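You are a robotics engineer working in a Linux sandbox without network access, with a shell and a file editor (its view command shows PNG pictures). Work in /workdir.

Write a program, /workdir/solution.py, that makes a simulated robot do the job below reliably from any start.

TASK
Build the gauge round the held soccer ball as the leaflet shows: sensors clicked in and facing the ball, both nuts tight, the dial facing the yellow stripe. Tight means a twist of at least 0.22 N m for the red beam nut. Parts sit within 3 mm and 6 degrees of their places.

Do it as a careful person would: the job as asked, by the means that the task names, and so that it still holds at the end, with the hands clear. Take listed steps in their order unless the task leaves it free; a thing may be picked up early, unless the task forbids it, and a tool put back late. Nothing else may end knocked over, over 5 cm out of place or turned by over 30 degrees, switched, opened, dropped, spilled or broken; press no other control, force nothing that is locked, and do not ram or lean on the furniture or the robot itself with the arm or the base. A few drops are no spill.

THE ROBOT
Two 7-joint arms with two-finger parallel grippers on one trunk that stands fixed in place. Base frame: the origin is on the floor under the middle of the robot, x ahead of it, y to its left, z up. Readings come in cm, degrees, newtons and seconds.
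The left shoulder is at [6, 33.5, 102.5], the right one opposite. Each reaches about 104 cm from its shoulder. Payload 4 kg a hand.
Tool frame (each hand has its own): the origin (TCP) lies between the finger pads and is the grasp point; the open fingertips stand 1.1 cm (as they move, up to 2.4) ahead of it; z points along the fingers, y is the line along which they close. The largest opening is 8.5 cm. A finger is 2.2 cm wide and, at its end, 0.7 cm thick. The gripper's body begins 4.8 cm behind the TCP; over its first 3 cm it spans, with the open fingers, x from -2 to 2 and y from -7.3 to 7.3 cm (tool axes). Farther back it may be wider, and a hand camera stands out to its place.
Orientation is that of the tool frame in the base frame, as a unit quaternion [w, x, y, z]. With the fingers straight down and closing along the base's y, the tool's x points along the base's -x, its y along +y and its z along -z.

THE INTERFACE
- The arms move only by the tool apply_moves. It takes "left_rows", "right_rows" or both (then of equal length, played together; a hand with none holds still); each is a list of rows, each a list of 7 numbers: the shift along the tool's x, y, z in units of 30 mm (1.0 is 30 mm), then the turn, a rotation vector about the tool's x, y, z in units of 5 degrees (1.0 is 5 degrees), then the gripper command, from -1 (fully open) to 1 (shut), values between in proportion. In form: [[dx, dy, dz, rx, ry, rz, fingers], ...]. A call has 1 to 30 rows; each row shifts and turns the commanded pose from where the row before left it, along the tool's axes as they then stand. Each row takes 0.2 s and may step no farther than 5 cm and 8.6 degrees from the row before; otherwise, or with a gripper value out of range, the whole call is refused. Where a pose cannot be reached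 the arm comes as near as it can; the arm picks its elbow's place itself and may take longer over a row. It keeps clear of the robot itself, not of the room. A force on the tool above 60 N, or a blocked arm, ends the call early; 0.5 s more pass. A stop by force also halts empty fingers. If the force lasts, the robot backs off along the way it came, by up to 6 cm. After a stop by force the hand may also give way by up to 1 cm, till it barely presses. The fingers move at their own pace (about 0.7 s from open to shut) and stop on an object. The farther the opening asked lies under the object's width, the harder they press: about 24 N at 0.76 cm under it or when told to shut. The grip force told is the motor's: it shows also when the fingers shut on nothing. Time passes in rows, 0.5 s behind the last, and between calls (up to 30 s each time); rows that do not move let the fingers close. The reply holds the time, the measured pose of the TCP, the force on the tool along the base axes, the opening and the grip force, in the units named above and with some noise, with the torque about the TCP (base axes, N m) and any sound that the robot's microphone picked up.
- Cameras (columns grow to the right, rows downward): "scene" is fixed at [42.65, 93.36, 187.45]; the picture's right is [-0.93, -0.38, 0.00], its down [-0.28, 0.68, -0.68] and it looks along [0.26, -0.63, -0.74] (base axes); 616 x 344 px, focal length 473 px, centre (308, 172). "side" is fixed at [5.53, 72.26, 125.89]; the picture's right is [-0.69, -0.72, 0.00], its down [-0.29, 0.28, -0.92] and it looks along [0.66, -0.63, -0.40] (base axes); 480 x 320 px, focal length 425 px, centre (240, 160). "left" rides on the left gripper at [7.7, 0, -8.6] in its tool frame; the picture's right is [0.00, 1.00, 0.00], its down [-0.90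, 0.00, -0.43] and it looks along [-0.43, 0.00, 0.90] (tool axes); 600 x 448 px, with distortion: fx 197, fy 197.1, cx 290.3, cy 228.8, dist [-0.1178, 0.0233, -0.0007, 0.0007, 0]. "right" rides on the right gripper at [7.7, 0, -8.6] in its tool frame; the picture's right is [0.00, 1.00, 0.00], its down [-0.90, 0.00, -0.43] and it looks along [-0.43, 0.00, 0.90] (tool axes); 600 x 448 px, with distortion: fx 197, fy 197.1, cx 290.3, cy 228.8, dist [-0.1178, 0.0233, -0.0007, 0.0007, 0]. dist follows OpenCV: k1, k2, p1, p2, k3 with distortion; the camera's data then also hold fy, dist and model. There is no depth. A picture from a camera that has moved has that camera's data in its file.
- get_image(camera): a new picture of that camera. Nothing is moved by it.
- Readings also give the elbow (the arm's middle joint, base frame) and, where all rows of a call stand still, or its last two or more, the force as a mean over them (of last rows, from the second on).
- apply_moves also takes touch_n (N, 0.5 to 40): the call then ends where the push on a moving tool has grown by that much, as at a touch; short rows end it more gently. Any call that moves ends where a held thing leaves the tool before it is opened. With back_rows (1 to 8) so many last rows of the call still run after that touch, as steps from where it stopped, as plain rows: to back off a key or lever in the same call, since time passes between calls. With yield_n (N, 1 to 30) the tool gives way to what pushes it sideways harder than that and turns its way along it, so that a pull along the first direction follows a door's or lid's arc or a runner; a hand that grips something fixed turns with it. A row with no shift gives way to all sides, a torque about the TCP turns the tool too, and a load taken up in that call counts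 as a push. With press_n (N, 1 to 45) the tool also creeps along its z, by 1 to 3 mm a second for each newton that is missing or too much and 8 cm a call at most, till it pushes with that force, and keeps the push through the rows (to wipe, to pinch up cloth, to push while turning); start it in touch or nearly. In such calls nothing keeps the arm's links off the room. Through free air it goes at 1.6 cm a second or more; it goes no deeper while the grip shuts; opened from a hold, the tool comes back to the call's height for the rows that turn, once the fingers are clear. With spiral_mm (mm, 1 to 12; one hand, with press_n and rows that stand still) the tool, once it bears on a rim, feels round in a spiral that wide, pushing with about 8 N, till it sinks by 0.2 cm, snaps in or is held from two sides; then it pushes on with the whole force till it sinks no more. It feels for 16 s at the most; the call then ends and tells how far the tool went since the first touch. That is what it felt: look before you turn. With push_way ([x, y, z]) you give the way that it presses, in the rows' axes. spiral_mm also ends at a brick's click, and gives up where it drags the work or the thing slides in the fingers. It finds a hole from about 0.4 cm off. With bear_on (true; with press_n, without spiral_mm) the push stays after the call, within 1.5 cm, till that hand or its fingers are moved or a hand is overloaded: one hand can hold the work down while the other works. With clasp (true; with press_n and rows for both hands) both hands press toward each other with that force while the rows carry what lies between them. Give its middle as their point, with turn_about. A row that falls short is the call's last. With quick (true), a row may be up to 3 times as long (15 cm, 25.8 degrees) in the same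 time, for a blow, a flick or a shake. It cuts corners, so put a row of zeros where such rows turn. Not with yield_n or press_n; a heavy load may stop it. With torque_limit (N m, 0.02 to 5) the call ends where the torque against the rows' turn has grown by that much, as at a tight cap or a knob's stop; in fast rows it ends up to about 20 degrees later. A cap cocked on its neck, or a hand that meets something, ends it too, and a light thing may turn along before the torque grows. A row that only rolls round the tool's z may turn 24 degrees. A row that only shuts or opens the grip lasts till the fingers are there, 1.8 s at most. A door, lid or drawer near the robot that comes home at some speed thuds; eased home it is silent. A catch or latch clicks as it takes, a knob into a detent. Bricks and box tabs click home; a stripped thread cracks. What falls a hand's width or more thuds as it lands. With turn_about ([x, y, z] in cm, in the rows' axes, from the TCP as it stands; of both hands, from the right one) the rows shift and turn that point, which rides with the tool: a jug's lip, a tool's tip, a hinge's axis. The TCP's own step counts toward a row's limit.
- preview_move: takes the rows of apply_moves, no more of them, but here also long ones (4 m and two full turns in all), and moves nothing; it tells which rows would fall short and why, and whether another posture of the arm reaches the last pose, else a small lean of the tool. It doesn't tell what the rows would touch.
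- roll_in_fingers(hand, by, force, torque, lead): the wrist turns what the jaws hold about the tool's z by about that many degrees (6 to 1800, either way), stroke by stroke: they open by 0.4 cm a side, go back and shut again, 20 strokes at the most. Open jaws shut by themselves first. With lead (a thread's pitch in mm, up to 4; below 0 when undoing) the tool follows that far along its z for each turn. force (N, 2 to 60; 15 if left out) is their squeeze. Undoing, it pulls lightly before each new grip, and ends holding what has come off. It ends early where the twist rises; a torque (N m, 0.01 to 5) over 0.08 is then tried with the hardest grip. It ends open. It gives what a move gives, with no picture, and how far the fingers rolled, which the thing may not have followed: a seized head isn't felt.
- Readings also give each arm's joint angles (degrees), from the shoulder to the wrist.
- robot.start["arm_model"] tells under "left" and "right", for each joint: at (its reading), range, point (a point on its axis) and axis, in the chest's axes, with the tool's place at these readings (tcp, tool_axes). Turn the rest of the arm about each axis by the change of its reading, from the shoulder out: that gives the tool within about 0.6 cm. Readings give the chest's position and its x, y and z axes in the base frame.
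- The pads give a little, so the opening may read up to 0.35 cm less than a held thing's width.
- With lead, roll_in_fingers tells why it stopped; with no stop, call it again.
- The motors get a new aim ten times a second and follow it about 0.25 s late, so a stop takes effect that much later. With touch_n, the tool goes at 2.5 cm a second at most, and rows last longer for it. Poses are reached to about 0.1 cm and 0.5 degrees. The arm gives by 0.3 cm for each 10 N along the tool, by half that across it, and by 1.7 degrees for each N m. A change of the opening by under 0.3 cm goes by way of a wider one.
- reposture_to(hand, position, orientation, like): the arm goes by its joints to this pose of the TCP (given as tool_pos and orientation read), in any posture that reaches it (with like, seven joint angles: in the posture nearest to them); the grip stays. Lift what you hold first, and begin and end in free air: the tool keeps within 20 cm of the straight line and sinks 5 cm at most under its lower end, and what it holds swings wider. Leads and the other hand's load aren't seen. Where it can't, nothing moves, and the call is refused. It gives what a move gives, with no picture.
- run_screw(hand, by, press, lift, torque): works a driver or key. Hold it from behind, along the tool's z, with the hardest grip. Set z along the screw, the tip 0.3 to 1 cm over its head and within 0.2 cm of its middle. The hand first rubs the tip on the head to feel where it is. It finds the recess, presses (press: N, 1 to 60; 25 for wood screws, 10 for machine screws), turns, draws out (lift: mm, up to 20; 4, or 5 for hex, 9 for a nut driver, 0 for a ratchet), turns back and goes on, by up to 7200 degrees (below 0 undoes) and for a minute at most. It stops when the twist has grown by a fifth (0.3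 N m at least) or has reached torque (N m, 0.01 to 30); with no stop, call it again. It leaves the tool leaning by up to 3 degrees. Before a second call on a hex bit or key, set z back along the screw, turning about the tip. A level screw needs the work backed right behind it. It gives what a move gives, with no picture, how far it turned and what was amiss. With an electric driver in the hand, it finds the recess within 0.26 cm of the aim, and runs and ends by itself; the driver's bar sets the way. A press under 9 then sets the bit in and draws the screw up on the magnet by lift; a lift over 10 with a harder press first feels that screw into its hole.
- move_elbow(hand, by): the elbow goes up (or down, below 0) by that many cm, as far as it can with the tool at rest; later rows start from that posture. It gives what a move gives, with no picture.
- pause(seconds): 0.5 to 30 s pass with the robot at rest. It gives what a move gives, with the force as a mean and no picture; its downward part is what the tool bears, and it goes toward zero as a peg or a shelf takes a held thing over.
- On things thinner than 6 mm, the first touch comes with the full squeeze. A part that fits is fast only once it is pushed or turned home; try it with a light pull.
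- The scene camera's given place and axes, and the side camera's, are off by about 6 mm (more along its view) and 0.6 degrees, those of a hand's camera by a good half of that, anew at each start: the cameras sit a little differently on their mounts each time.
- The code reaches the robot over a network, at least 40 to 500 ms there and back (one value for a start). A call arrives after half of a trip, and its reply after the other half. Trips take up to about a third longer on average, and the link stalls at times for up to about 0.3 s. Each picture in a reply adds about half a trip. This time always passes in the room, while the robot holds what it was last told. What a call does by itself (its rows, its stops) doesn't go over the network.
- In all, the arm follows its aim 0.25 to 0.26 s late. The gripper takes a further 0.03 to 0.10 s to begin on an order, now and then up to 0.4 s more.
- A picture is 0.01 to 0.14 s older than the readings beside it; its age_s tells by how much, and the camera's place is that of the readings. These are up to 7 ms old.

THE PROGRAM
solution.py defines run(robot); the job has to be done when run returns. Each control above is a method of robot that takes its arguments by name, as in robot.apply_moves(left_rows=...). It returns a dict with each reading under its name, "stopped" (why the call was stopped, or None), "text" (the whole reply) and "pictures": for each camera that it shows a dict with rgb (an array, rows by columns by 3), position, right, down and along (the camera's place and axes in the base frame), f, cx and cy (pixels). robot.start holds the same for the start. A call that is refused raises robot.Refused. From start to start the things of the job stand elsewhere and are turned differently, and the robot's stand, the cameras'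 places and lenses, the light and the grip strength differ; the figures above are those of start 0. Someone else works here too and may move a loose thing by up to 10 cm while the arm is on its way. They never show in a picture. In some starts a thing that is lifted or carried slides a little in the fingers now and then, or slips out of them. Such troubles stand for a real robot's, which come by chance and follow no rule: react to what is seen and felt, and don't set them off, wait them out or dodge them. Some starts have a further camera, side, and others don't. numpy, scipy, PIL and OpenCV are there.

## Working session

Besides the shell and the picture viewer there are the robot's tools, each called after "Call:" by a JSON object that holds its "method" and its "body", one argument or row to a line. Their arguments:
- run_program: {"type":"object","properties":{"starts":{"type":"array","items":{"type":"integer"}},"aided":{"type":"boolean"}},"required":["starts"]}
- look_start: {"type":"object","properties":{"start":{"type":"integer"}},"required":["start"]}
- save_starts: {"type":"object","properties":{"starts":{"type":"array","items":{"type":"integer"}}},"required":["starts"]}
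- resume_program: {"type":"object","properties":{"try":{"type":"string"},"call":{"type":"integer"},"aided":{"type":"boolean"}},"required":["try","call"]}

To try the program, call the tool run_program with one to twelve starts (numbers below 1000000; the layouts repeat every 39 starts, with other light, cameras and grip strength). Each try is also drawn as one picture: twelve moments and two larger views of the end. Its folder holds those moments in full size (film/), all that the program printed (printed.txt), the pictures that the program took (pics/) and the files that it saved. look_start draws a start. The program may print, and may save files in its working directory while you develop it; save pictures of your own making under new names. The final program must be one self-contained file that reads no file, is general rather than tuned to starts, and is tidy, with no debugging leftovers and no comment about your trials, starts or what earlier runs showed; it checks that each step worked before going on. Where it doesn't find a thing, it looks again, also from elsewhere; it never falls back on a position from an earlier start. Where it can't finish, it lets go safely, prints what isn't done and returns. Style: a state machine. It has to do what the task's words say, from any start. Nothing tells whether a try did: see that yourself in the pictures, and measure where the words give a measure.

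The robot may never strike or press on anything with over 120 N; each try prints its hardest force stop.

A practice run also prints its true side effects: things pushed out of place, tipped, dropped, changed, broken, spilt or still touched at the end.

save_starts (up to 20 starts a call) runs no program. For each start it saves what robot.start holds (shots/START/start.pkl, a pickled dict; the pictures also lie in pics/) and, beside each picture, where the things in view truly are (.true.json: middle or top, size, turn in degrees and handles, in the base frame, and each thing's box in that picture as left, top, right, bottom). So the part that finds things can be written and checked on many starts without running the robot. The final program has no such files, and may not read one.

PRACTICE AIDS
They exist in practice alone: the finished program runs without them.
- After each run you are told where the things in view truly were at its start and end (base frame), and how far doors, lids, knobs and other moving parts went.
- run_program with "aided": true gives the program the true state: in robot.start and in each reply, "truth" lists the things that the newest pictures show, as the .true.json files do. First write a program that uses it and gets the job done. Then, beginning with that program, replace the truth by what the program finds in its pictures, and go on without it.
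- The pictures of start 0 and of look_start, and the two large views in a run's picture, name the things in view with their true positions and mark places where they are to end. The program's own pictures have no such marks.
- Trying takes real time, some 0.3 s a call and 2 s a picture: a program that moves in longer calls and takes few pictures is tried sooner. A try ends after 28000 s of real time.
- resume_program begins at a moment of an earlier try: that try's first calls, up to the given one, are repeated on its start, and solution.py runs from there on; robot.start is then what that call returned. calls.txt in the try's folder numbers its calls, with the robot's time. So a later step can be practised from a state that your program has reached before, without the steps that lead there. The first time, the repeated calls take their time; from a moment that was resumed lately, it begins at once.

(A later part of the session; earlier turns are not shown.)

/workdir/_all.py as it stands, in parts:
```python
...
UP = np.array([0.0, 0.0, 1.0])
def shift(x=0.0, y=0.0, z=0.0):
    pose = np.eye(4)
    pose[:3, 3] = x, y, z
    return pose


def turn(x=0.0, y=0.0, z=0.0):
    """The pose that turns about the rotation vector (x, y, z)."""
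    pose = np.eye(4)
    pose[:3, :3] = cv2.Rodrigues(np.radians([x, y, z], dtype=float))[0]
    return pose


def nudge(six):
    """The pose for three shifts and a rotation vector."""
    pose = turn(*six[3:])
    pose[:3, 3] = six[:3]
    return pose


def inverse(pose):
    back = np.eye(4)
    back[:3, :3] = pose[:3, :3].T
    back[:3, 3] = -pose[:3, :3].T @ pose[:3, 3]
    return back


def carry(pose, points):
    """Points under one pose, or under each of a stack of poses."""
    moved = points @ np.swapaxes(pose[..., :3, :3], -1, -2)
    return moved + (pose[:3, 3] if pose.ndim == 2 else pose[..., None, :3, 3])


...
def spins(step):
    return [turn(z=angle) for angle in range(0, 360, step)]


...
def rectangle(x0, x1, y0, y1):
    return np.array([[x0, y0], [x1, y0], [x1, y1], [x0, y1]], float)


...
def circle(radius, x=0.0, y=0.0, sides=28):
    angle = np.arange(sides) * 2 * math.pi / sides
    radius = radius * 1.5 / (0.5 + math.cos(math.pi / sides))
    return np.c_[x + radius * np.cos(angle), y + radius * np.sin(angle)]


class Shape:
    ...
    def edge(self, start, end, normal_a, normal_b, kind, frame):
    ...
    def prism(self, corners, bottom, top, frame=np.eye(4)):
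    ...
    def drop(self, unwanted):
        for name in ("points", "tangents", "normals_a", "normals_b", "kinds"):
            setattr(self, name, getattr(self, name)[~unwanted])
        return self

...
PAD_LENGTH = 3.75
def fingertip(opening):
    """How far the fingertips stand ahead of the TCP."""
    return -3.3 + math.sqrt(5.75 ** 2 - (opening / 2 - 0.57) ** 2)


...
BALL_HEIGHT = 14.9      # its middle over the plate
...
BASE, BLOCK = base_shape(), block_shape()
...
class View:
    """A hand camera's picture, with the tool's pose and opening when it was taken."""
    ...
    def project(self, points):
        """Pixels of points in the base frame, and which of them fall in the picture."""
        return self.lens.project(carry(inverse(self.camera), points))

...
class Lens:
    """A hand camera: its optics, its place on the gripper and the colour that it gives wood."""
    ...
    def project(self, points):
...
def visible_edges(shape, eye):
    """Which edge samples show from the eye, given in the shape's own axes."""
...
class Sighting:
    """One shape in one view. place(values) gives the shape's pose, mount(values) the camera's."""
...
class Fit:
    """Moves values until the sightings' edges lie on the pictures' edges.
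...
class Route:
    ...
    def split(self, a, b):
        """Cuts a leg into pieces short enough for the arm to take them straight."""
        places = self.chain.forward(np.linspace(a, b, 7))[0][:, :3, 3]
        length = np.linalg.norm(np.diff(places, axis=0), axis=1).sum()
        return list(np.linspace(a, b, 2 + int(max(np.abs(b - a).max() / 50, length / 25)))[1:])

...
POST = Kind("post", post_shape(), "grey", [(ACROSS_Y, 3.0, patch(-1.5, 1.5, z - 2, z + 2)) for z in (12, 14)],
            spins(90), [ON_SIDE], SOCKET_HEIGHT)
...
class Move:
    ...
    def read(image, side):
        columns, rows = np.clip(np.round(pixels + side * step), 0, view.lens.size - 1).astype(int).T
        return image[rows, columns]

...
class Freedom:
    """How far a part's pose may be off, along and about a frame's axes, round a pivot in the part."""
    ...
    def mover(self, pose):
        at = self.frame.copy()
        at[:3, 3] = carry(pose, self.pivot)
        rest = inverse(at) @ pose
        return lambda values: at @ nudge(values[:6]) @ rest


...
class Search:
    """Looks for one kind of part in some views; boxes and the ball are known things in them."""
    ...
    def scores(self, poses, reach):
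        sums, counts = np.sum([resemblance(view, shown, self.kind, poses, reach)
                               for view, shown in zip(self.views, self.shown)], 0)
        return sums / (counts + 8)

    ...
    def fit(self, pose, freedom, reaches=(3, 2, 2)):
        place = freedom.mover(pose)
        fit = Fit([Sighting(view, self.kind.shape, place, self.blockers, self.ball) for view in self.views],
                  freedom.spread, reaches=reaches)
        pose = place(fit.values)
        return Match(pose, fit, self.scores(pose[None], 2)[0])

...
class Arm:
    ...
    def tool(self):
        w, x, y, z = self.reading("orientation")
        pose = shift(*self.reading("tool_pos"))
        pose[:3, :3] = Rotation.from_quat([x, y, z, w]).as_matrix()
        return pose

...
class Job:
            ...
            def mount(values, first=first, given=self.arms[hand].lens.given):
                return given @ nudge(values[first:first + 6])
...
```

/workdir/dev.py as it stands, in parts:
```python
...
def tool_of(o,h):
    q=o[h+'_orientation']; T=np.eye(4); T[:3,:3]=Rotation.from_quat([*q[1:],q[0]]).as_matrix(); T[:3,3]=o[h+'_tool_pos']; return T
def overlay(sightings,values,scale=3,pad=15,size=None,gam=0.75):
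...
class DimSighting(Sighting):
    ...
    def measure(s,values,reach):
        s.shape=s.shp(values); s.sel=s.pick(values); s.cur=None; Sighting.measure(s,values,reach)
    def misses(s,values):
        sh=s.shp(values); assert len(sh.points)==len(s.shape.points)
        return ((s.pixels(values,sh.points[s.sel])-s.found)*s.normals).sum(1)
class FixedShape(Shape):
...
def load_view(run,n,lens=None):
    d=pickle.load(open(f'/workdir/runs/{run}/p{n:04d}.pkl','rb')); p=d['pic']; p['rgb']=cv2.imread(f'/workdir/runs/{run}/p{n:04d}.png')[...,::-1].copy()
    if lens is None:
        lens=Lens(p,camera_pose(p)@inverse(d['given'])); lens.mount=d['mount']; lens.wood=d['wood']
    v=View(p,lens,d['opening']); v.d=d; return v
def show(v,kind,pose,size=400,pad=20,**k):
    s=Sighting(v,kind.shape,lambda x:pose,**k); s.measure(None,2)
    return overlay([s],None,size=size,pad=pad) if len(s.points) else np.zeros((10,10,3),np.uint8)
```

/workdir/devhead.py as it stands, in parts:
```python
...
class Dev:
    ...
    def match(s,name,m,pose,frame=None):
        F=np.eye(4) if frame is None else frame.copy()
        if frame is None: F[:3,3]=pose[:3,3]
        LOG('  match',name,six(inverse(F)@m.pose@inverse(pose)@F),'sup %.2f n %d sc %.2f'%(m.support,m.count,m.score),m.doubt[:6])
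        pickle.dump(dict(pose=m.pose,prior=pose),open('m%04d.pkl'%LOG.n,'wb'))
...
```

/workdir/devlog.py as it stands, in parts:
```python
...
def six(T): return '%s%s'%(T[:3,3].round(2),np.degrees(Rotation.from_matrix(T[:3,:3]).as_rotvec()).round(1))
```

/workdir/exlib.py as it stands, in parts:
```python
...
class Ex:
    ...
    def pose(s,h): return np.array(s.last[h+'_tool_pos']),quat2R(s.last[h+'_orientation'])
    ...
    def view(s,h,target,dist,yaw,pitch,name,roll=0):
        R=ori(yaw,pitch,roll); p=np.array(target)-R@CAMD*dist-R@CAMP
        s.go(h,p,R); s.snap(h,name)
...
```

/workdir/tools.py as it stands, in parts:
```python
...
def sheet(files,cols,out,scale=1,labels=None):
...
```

View /workdir/o.png

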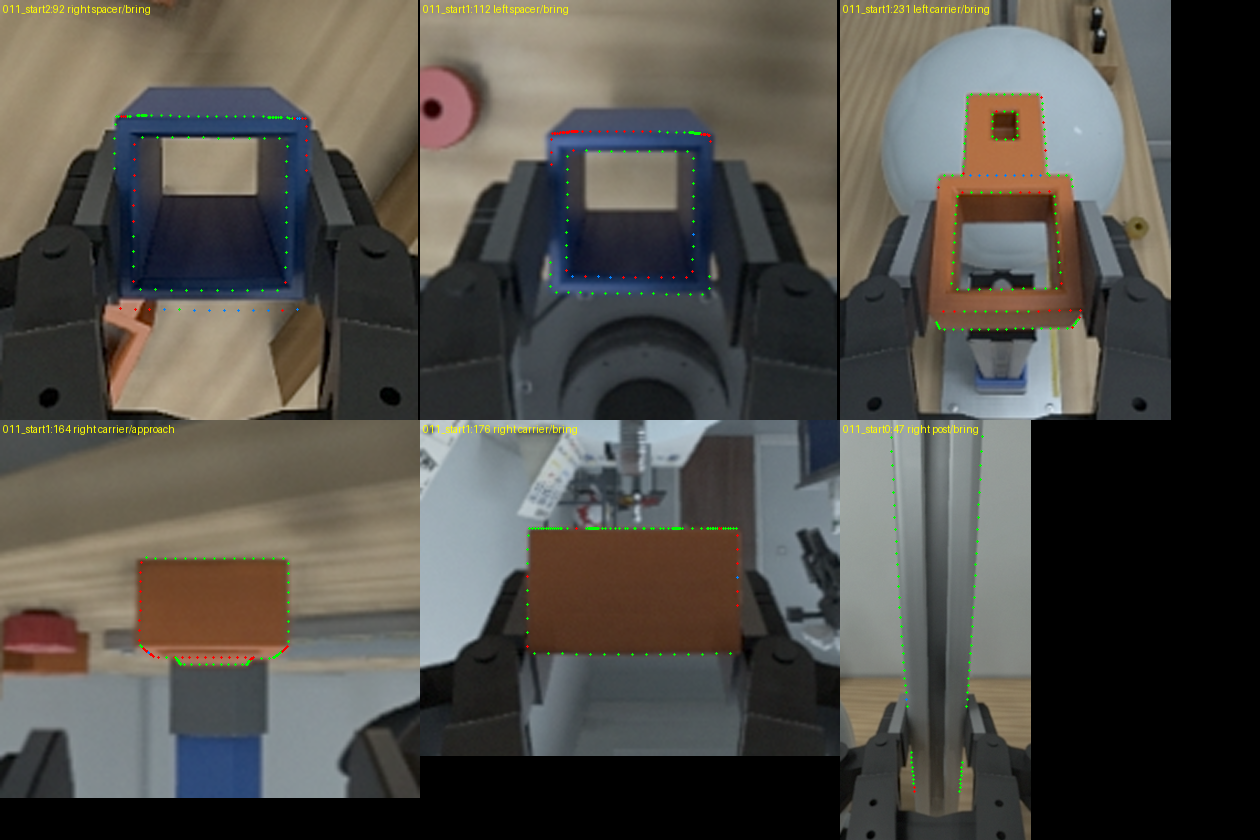

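```bash
cd /workdir; cat > t11.py <<'E'
from dev import *
import re
ims=[]
for run in ('011_start0','011_start1','011_start2','011_start3'):
    L=open(f'runs/{run}/log.txt').read().split('\n')
    for i,l in enumerate(L):
        m=re.match(r'\s+match (between|hold)',l)
        if not m: continue
        n=int(re.match(r'\s+#(\d+)',L[i-1])[1]); v=load_view(run,n); K=globals()[v.d['tag'].split('/')[0].split()[-1].upper()]
        M=pickle.load(open(f'runs/{run}/m{n:04d}.pkl','rb')); pr=M['pose'] if m[1]=='between' and K is not POST else M['prior']
        fr=Freedom([0.3,0.1,0.3,0.3,4,0.3],carry(inverse(pr),v.tool[:3,3]),v.tool)
        S=Search([v],K,[],None); q=S.fit(pr,fr,(4,3,2,2))
        print(run[-1],n,v.d['hand'][0],K.name,m[1],six(inverse(v.tool)@q.pose@inverse(pr)@v.tool),'sup %.2f n %d sc %.2f'%(q.support,q.count,q.score),'prior sc %.2f'%S.scores(pr[None],2)[0])
        if (run[-1],n) in (('2',92),('1',112),('2',88)): ims.append(show(v,K,pr,size=420,pad=45))
        if (run[-1],n) in (('1',231),('1',222)):
            s=[Sighting(v,K.shape,lambda x:pr),Sighting(v,POST.shape,lambda x:shift(71.75,7.7,75.2))]
            [x.measure(None,2) for x in s]; ims.append(overlay(s[:1+(n==231)],None,size=420))
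sheet(ims,3,'o.png')
E
python3 t11.py
```

```text
0 35 l post between [-0.   -0.04  0.45][ 0.  -0.2  0.2] sup 0.83 n 75 sc 0.65 prior sc 0.52
0 47 l post hold [0.01 0.06 0.35][0.  0.5 0.2] sup 0.96 n 69 sc 0.30 prior sc 0.22
0 65 l post between [ 0.   -0.    0.31][0.  0.6 0. ] sup 0.71 n 61 sc 0.71 prior sc 0.66
0 73 l post hold [-0.    0.05  0.25][-0.   0.1  0.2] sup 0.97 n 68 sc 0.38 prior sc 0.33
1 35 l post between [-0.    0.01  0.1 ][ 0.  -0.6 -0.1] sup 0.87 n 78 sc 0.71 prior sc 0.67
1 45 l post hold [-0.   -0.1   0.46][ 0.  -0.2 -0. ] sup 0.99 n 74 sc 0.39 prior sc 0.27
1 60 l post between [-0.    0.02  0.09][-0.  -0.4 -0.1] sup 0.87 n 78 sc 0.66 prior sc 0.62
1 68 l post hold [-0.   -0.1   0.26][ 0.  -0.1 -0.1] sup 0.96 n 72 sc 0.34 prior sc 0.19
1 85 r spacer between [ 0.01 -0.   -0.02][-0.1  0.2 -0.1] sup 0.98 n 130 sc 0.65 prior sc 0.65
1 91 r spacer hold [0.11 0.01 0.13][-0.  -2.7 -0. ] sup 0.92 n 110 sc 0.70 prior sc 0.71
1 104 r spacer between [ 0.04  0.   -0.07][ 0.  0. -0.] sup 0.87 n 115 sc 0.53 prior sc 0.55
1 112 r spacer hold [0.08 0.02 0.05][ 0.   0.1 -0. ] sup 0.88 n 99 sc 0.46 prior sc 0.50
1 124 r spacer between [-0.    0.    0.04][ 0.  0. -0.] sup 1.00 n 66 sc 0.78 prior sc 0.78
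1 130 r spacer hold [0.08 0.03 0.08][ 0.1 -0.8 -0.1] sup 1.00 n 62 sc 0.77 prior sc 0.63
1 148 r carrier between [-0.  0.  0.][ 0.  -0.5 -0. ] sup 0.87 n 157 sc 0.66 prior sc 0.65
1 154 r carrier hold [ 0.    0.05 -0.11][ 0.   0.4 -0.1] sup 0.76 n 122 sc 0.57 prior sc 0.57
1 167 r carrier between [-0.05 -0.    0.01][-0.   1.3 -0. ] sup 0.88 n 50 sc 0.48 prior sc 0.40
1 176 r carrier hold [ 0.19  0.   -0.32][ 0.1  1.5 -0.2] sup 0.94 n 101 sc 0.69 prior sc 0.40
1 193 r carrier between [ 0.04  0.01 -0.03][-0.  -0.9 -0.1] sup 0.74 n 138 sc 0.55 prior sc 0.55
1 201 r carrier hold [-0.01  0.01  0.03][-0.  -0.7 -0.1] sup 0.76 n 127 sc 0.69 prior sc 0.69
1 222 l carrier between [-0.06  0.01  0.08][ 0.1 -0.2 -0.1] sup 0.83 n 150 sc 0.65 prior sc 0.65
1 231 l carrier hold [ 0.06 -0.12  0.28][ 0.2  0.4 -0.1] sup 0.93 n 142 sc 0.60 prior sc 0.42
2 35 l post between [ 0.01 -0.03  0.38][0.  1.3 0. ] sup 0.72 n 66 sc 0.71 prior sc 0.64
2 42 l post hold [-0.   -0.09  0.25][0.  0.1 0.1] sup 0.93 n 69 sc 0.35 prior sc 0.22
2 58 l post between [ 0.01 -0.01  0.35][0.  1.1 0. ] sup 0.75 n 69 sc 0.68 prior sc 0.63
2 66 l post hold [ 0.   -0.09  0.2 ][0.  0.2 0.1] sup 0.96 n 75 sc 0.32 prior sc 0.28
2 88 r spacer between [ 0.04 -0.   -0.05][ 0.1 -0.2  0. ] sup 0.96 n 127 sc 0.51 prior sc 0.51
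2 92 r spacer hold [ 0.15  0.04 -0.03][-0.  0. -0.] sup 0.89 n 102 sc 0.33 prior sc 0.30
3 36 l post between [ 0.01 -0.    0.27][0.  1.  0.1] sup 0.64 n 58 sc 0.64 prior sc 0.60
3 43 l post hold [-0.    0.1   0.23][-0.   0.1  0.3] sup 0.91 n 70 sc 0.31 prior sc 0.19
3 59 l post between [ 0.01 -0.03  0.27][0. 1. 0.] sup 0.68 n 61 sc 0.62 prior sc 0.52
3 67 l post hold [-0.    0.12  0.18][-0.   0.2 -0.2] sup 0.97 n 78 sc 0.31 prior sc 0.25
3 87 r spacer between [-0.02 -0.   -0.04][-0.  -1.2  0. ] sup 0.98 n 65 sc 0.68 prior sc 0.66
3 93 r spacer hold [-0.    0.03 -0.18][ 0.  -1.6 -0. ] sup 0.98 n 60 sc 0.76 prior sc 0.66
3 110 r spacer between [-0.03 -0.   -0.04][-0.  -0.9  0.1] sup 0.98 n 65 sc 0.69 prior sc 0.61
```

View /workdir/o.png

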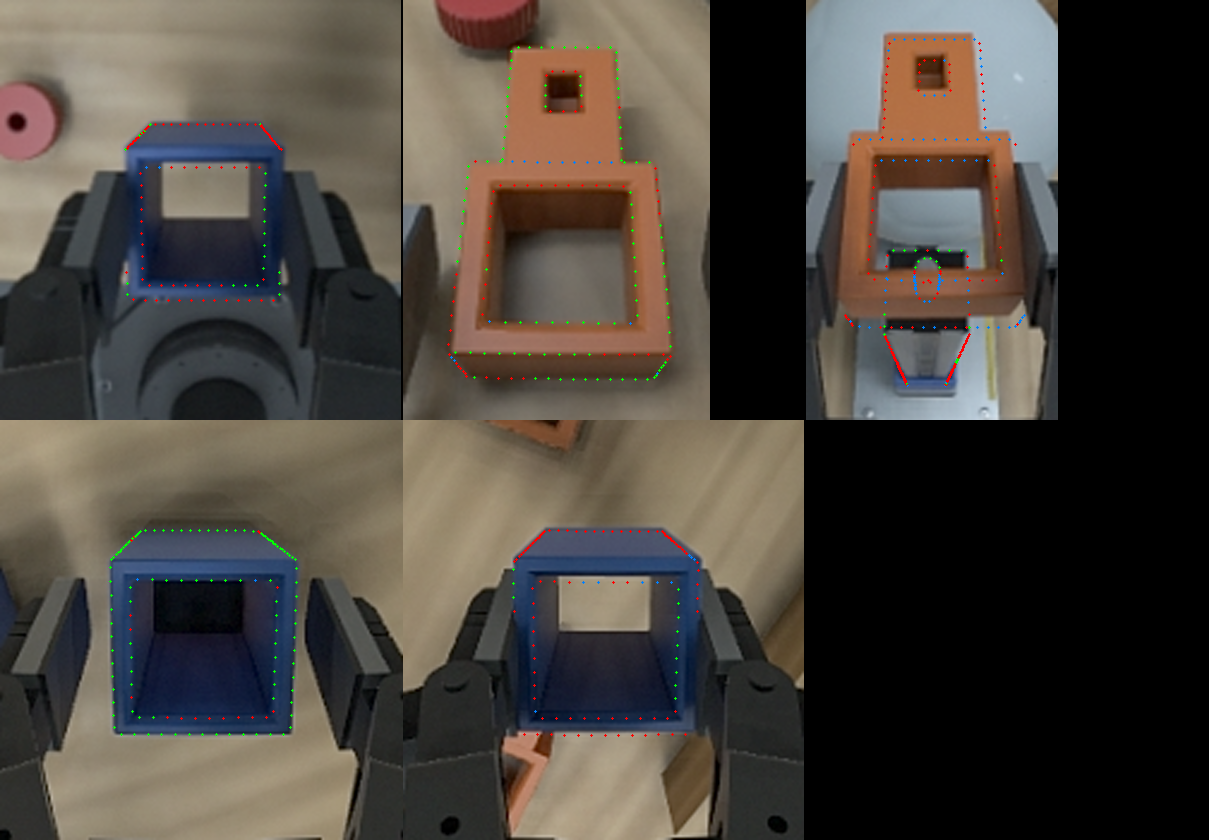

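```bash
cd /workdir; cat > t12.py <<'E'
from dev import *
def pads(opening,w=1.1,t=0.7,dz=0,dy=0,L=PAD_LENGTH):
    s=FixedShape(12); h=opening/2+dy; tip=fingertip(opening)+dz
    s.prism(rectangle(-w,w,h,h+t),tip-L,tip); s.prism(rectangle(-w,w,-h-t,-h),tip-L,tip)
    return s
ims=[]
for run,n in (('011_start1',2),('011_start2',2),('011_start3',5)):
    fs=sorted(glob.glob(f'runs/{run}/p0*.pkl')); 
    last=load_view(run,int(fs[-1][-8:-4]))
    for f in fs[:7:5]:
        v=load_view(run,int(f[-8:-4]))
        for g in fs[7:]:
            d=pickle.load(open(g,'rb'))
            if d['hand']==v.d['hand']: v.lens.mount=d['mount']; break
        sh=pads(v.opening); sel=visible_edges(sh,v.lens.mount[:3,3])
        px=v.lens.project(carry(inverse(v.lens.mount),sh.points[sel]))[0]
        for side in (0,):
            p=px[px[:,0]<v.lens.centre[0]]; lo=(p.min(0)-12).astype(int); hi=lo+[70,80]
            im=cv2.resize((255*(v.rgb[lo[1]:hi[1],lo[0]:hi[0]]/255)**.6).astype(np.uint8),None,fx=6,fy=6,interpolation=cv2.INTER_CUBIC)
            for q in (p-lo+.5)*6-.5: cv2.circle(im,(int(round(q[0])),int(round(q[1]))),1,(0,255,0),-1)
            ims.append(im)
sheet(ims,3,'o.png')
E
python3 t12.py
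```

```text
(no output)
```

View /workdir/o.png

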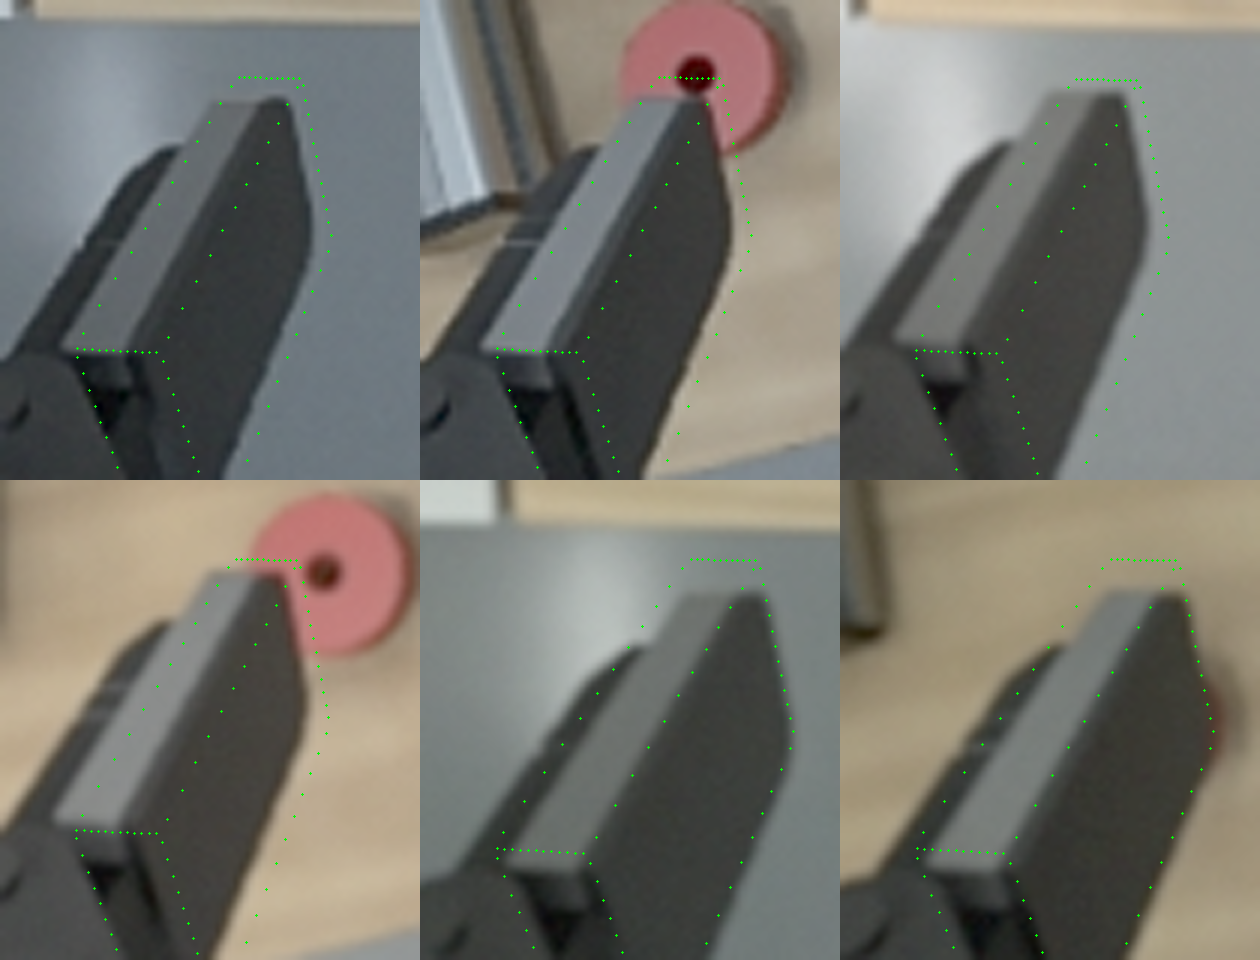

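```bash
cd /workdir; cat > t13.py <<'E'
from dev import *
def pads(w,t,h,tip,lean=0):
    s=FixedShape(8)
    for f in spins(180): s.prism(rectangle(-w,w,0,t),-3.2,0,f@shift(0,h,tip)@turn(x=lean))
    return s.drop(np.isclose((s.normals_a+s.normals_b)[:,2],-1,atol=.1))
class PS(DimSighting):
    def pick(s,values): return visible_edges(s.shape,s.view.lens.mount[:3,3])
def views_of(run):
    st=pickle.load(open('shots/%s/start.pkl'%run.split('start')[1],'rb'))
    fs=sorted(glob.glob(f'runs/{run}/p0*.pkl')); out={}
    for h in ('left','right'):
        L=Lens(st['pictures'][h],tool_of(st,h)); vs=[View(st['pictures'][h],L,8.54)]
        for f in fs[:7]:
            v=load_view(run,int(f[-8:-4]),L)
            if v.d['hand']==h: vs.append(v)
        out[h]=vs
    return out
if __name__=='__main__':
  for run in ('011_start0','011_start1','011_start2','011_start3'):
    V=views_of(run); base=shift(71.83,-9.81,75.2); ball=carry(base,np.array([0,0,BALL_HEIGHT]))
    place=Freedom(np.zeros(6),np.zeros(3)).mover(base); S=[];P=[]
    for first,h in ((6,'left'),(12,'right')):
        mount=lambda x,first=first,g=V[h][0].lens.given:g@nudge(x[first:first+6])
        S+=[Sighting(v,BASE,place,ball=ball,mount=mount) for v in V[h]]
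        P+=[PS(v,lambda a,b,c,d,e:pads(1.1+a,.7+b,4.27+c,.95+d,e),list(range(18,23)),lambda x,v=v:v.tool,mount=mount) for v in V[h]]
    sp=[1,1,.05,.02,.02,2]+[.3,.3,.3,.4,.4,.4]*2
    f0=Fit(S,sp,reaches=(7,6,5,4,3,2,2,1.5))
    f=Fit(S+P,sp+[.1,.1,.1,.3,1],np.r_[f0.values,np.zeros(5)],reaches=(6,6,5,4,3,2,2,1.5))
    print(run,f0.values,'%.2f'%f0.support); print('          ',f.values,'%.2f'%f.support,f.doubt[18:], np.mean([np.mean(np.abs(p.misses(f.values))<.6) for p in P]))
  sheet([overlay([p],f.values,size=600) for p in (P[1],P[3],P[6],P[7])],2,'o.png')
E
python3 t13.py
```

```text
011_start0 [ 0.027  0.001 -0.002  0.002  0.001  0.002  0.061  0.223 -0.091  0.029  0.038 -0.143 -0.259 -0.037  0.198 -0.249  0.197 -0.077] 0.87
           [ 0.019  0.006 -0.01   0.004  0.001 -0.055 -0.001  0.229 -0.107  0.027  0.115 -0.096 -0.34  -0.021  0.229 -0.228  0.275 -0.003  0.104 -0.186  0.046  0.144  0.209] 0.85 [0.01  0.01  0.025 0.038 0.249] 0.7236111111111111
011_start1 [-0.085 -0.14  -0.014 -0.003  0.001  0.028 -0.063 -0.064 -0.397  0.026  0.186 -0.11   0.202  0.181 -0.423  0.038  0.105 -0.082] 0.90
           [-0.104 -0.151 -0.027 -0.005  0.001  0.032  0.055  0.02  -0.389  0.149  0.04  -0.13   0.132  0.198 -0.388  0.052  0.195 -0.048  0.119 -0.193  0.059 -0.459  0.03 ] 0.88 [0.01  0.009 0.024 0.035 0.208] 0.7958333333333334
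011_start2 [-0.073  0.021  0.021  0.     0.     0.029 -0.177  0.035 -0.371 -0.279  0.154 -0.143 -0.134  0.273  0.317  0.117  0.29  -0.118] 0.88
           [-0.095  0.017  0.017 -0.005 -0.001  0.07  -0.048  0.186 -0.315 -0.043 -0.032 -0.154 -0.189  0.234  0.295  0.029  0.365 -0.091 -0.122  0.127 -0.031 -0.039  0.274] 0.86 [0.013 0.015 0.025 0.037 0.279] 0.7680555555555556
011_start3 [-0.001 -0.001 -0.011  0.001  0.002 -0.017 -0.134  0.251  0.448 -0.495 -0.01  -0.15   0.023 -0.397 -0.373  0.132 -0.075  0.161] 0.88
           [ 0.014  0.004 -0.02   0.001  0.002 -0.076 -0.25   0.171  0.458 -0.611  0.136 -0.107 -0.    -0.407 -0.37   0.121 -0.055  0.196  0.11  -0.183  0.064 -0.454  0.209] 0.85 [0.01  0.008 0.024 0.034 0.207] 0.7736111111111111
```

View /workdir/o.png

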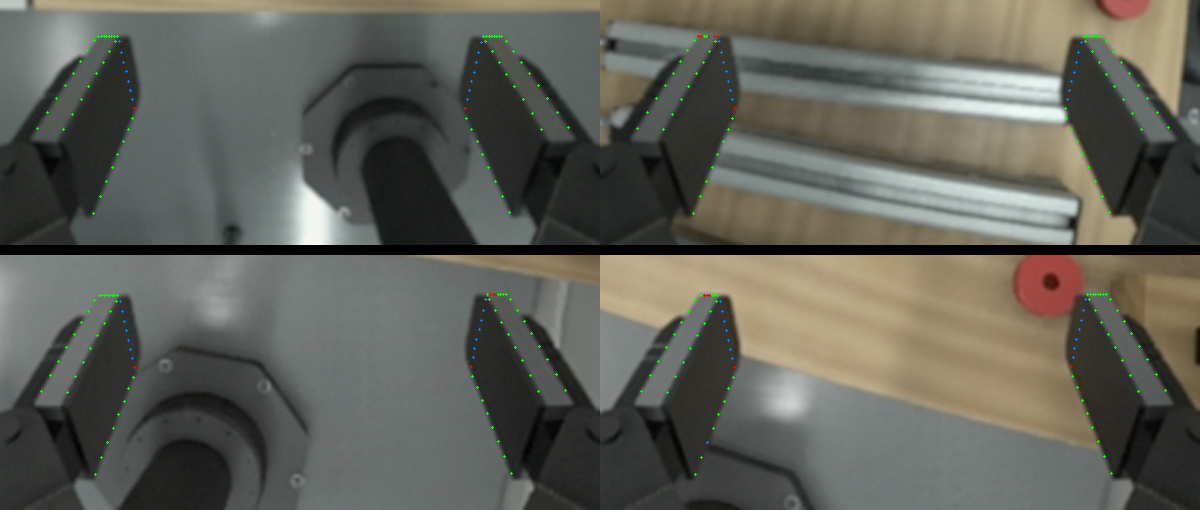

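```bash
cd /workdir; cat > t14.py <<'E'
from t13 import *
def pads(w,t,h,tip,r,L):
    s=FixedShape(8)
    for g in (1,-1):
        for a,b in (((-w+.3,0,0),(w-.3,0,0)),((-w,0,-.4),(-w,0,-3)),((w,.1,0),(w,t-.1,0)),((w,t,-.2),(w,t,-3.2)),((w,r,-.3),(w,r,-3.2))):
            f=lambda p:(p[0],g*(h+p[1]),tip+p[2])
            s.edge(f(a),f(b),UP,UP,0,np.eye(4))
    return s
class PS(DimSighting):
    def pick(s,values): return np.arange(len(s.shape.points))
for run in ('011_start0','011_start1','011_start2','011_start3'):
    V=views_of(run); base=shift(71.83,-9.81,75.2); ball=carry(base,np.array([0,0,BALL_HEIGHT]))
    place=Freedom(np.zeros(6),np.zeros(3)).mover(base); S=[];P=[]
    for first,h in ((6,'left'),(12,'right')):
        mount=lambda x,first=first,g=V[h][0].lens.given:g@nudge(x[first:first+6])
        S+=[Sighting(v,BASE,place,ball=ball,mount=mount) for v in V[h]]
        P+=[PS(v,lambda a,b,c,d,e,L:pads(1.1+a,.7+b,4.27+c,.85+d,.18+e,L),list(range(18,24)),lambda x,v=v:v.tool,mount=mount) for v in V[h]]
    sp=[1,1,.05,.02,.02,2]+[.3,.3,.3,.4,.4,.4]*2
    f0=Fit(S,sp,reaches=(7,6,5,4,3,2,2,1.5))
    f=Fit(S+P,sp+[.1,.1,.1,.3,.05,.1],np.r_[f0.values,np.zeros(6)],reaches=(4,4,3,3,2,2,1.5))
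    print(run[-1],f.values.round(2),'%.2f'%f.support, np.mean([np.mean(np.abs(p.misses(f.values))<.6) for p in P]))
sheet([overlay([p],f.values,size=600) for p in (P[1],P[3],P[6],P[7])],2,'o.png'); print(f.doubt)
E
python3 t14.py
```

```text
0 [ 0.02  0.01 -0.01  0.    0.   -0.06 -0.    0.23 -0.12  0.03  0.11 -0.1  -0.35 -0.03  0.23 -0.24  0.28 -0.   -0.14  0.13 -0.07 -0.02  0.11  0.  ] 0.89 0.9541666666666667
1 [-0.1  -0.15 -0.02 -0.    0.    0.03  0.06  0.02 -0.41  0.15  0.05 -0.13  0.14  0.19 -0.39  0.05  0.19 -0.04 -0.13  0.11 -0.06  0.01  0.1   0.  ] 0.92 0.9458333333333334
2 [-0.1   0.02  0.01 -0.   -0.    0.07 -0.05  0.2  -0.31 -0.03 -0.03 -0.15 -0.19  0.25  0.3   0.05  0.36 -0.09 -0.13  0.13 -0.03  0.06  0.12  0.  ] 0.90 0.9597222222222221
3 [ 0.01  0.01 -0.02 -0.    0.   -0.07 -0.26  0.19  0.46 -0.58  0.14 -0.11 -0.   -0.41 -0.37  0.11 -0.06  0.19 -0.14  0.13 -0.06  0.    0.11  0.  ] 0.89 0.9277777777777777
[0.011 0.011 0.04  0.019 0.02  0.029 0.009 0.033 0.05  0.056 0.029 0.032 0.009 0.037 0.053 0.058 0.03  0.031 0.01  0.012 0.023 0.032 0.01  0.1  ]
```

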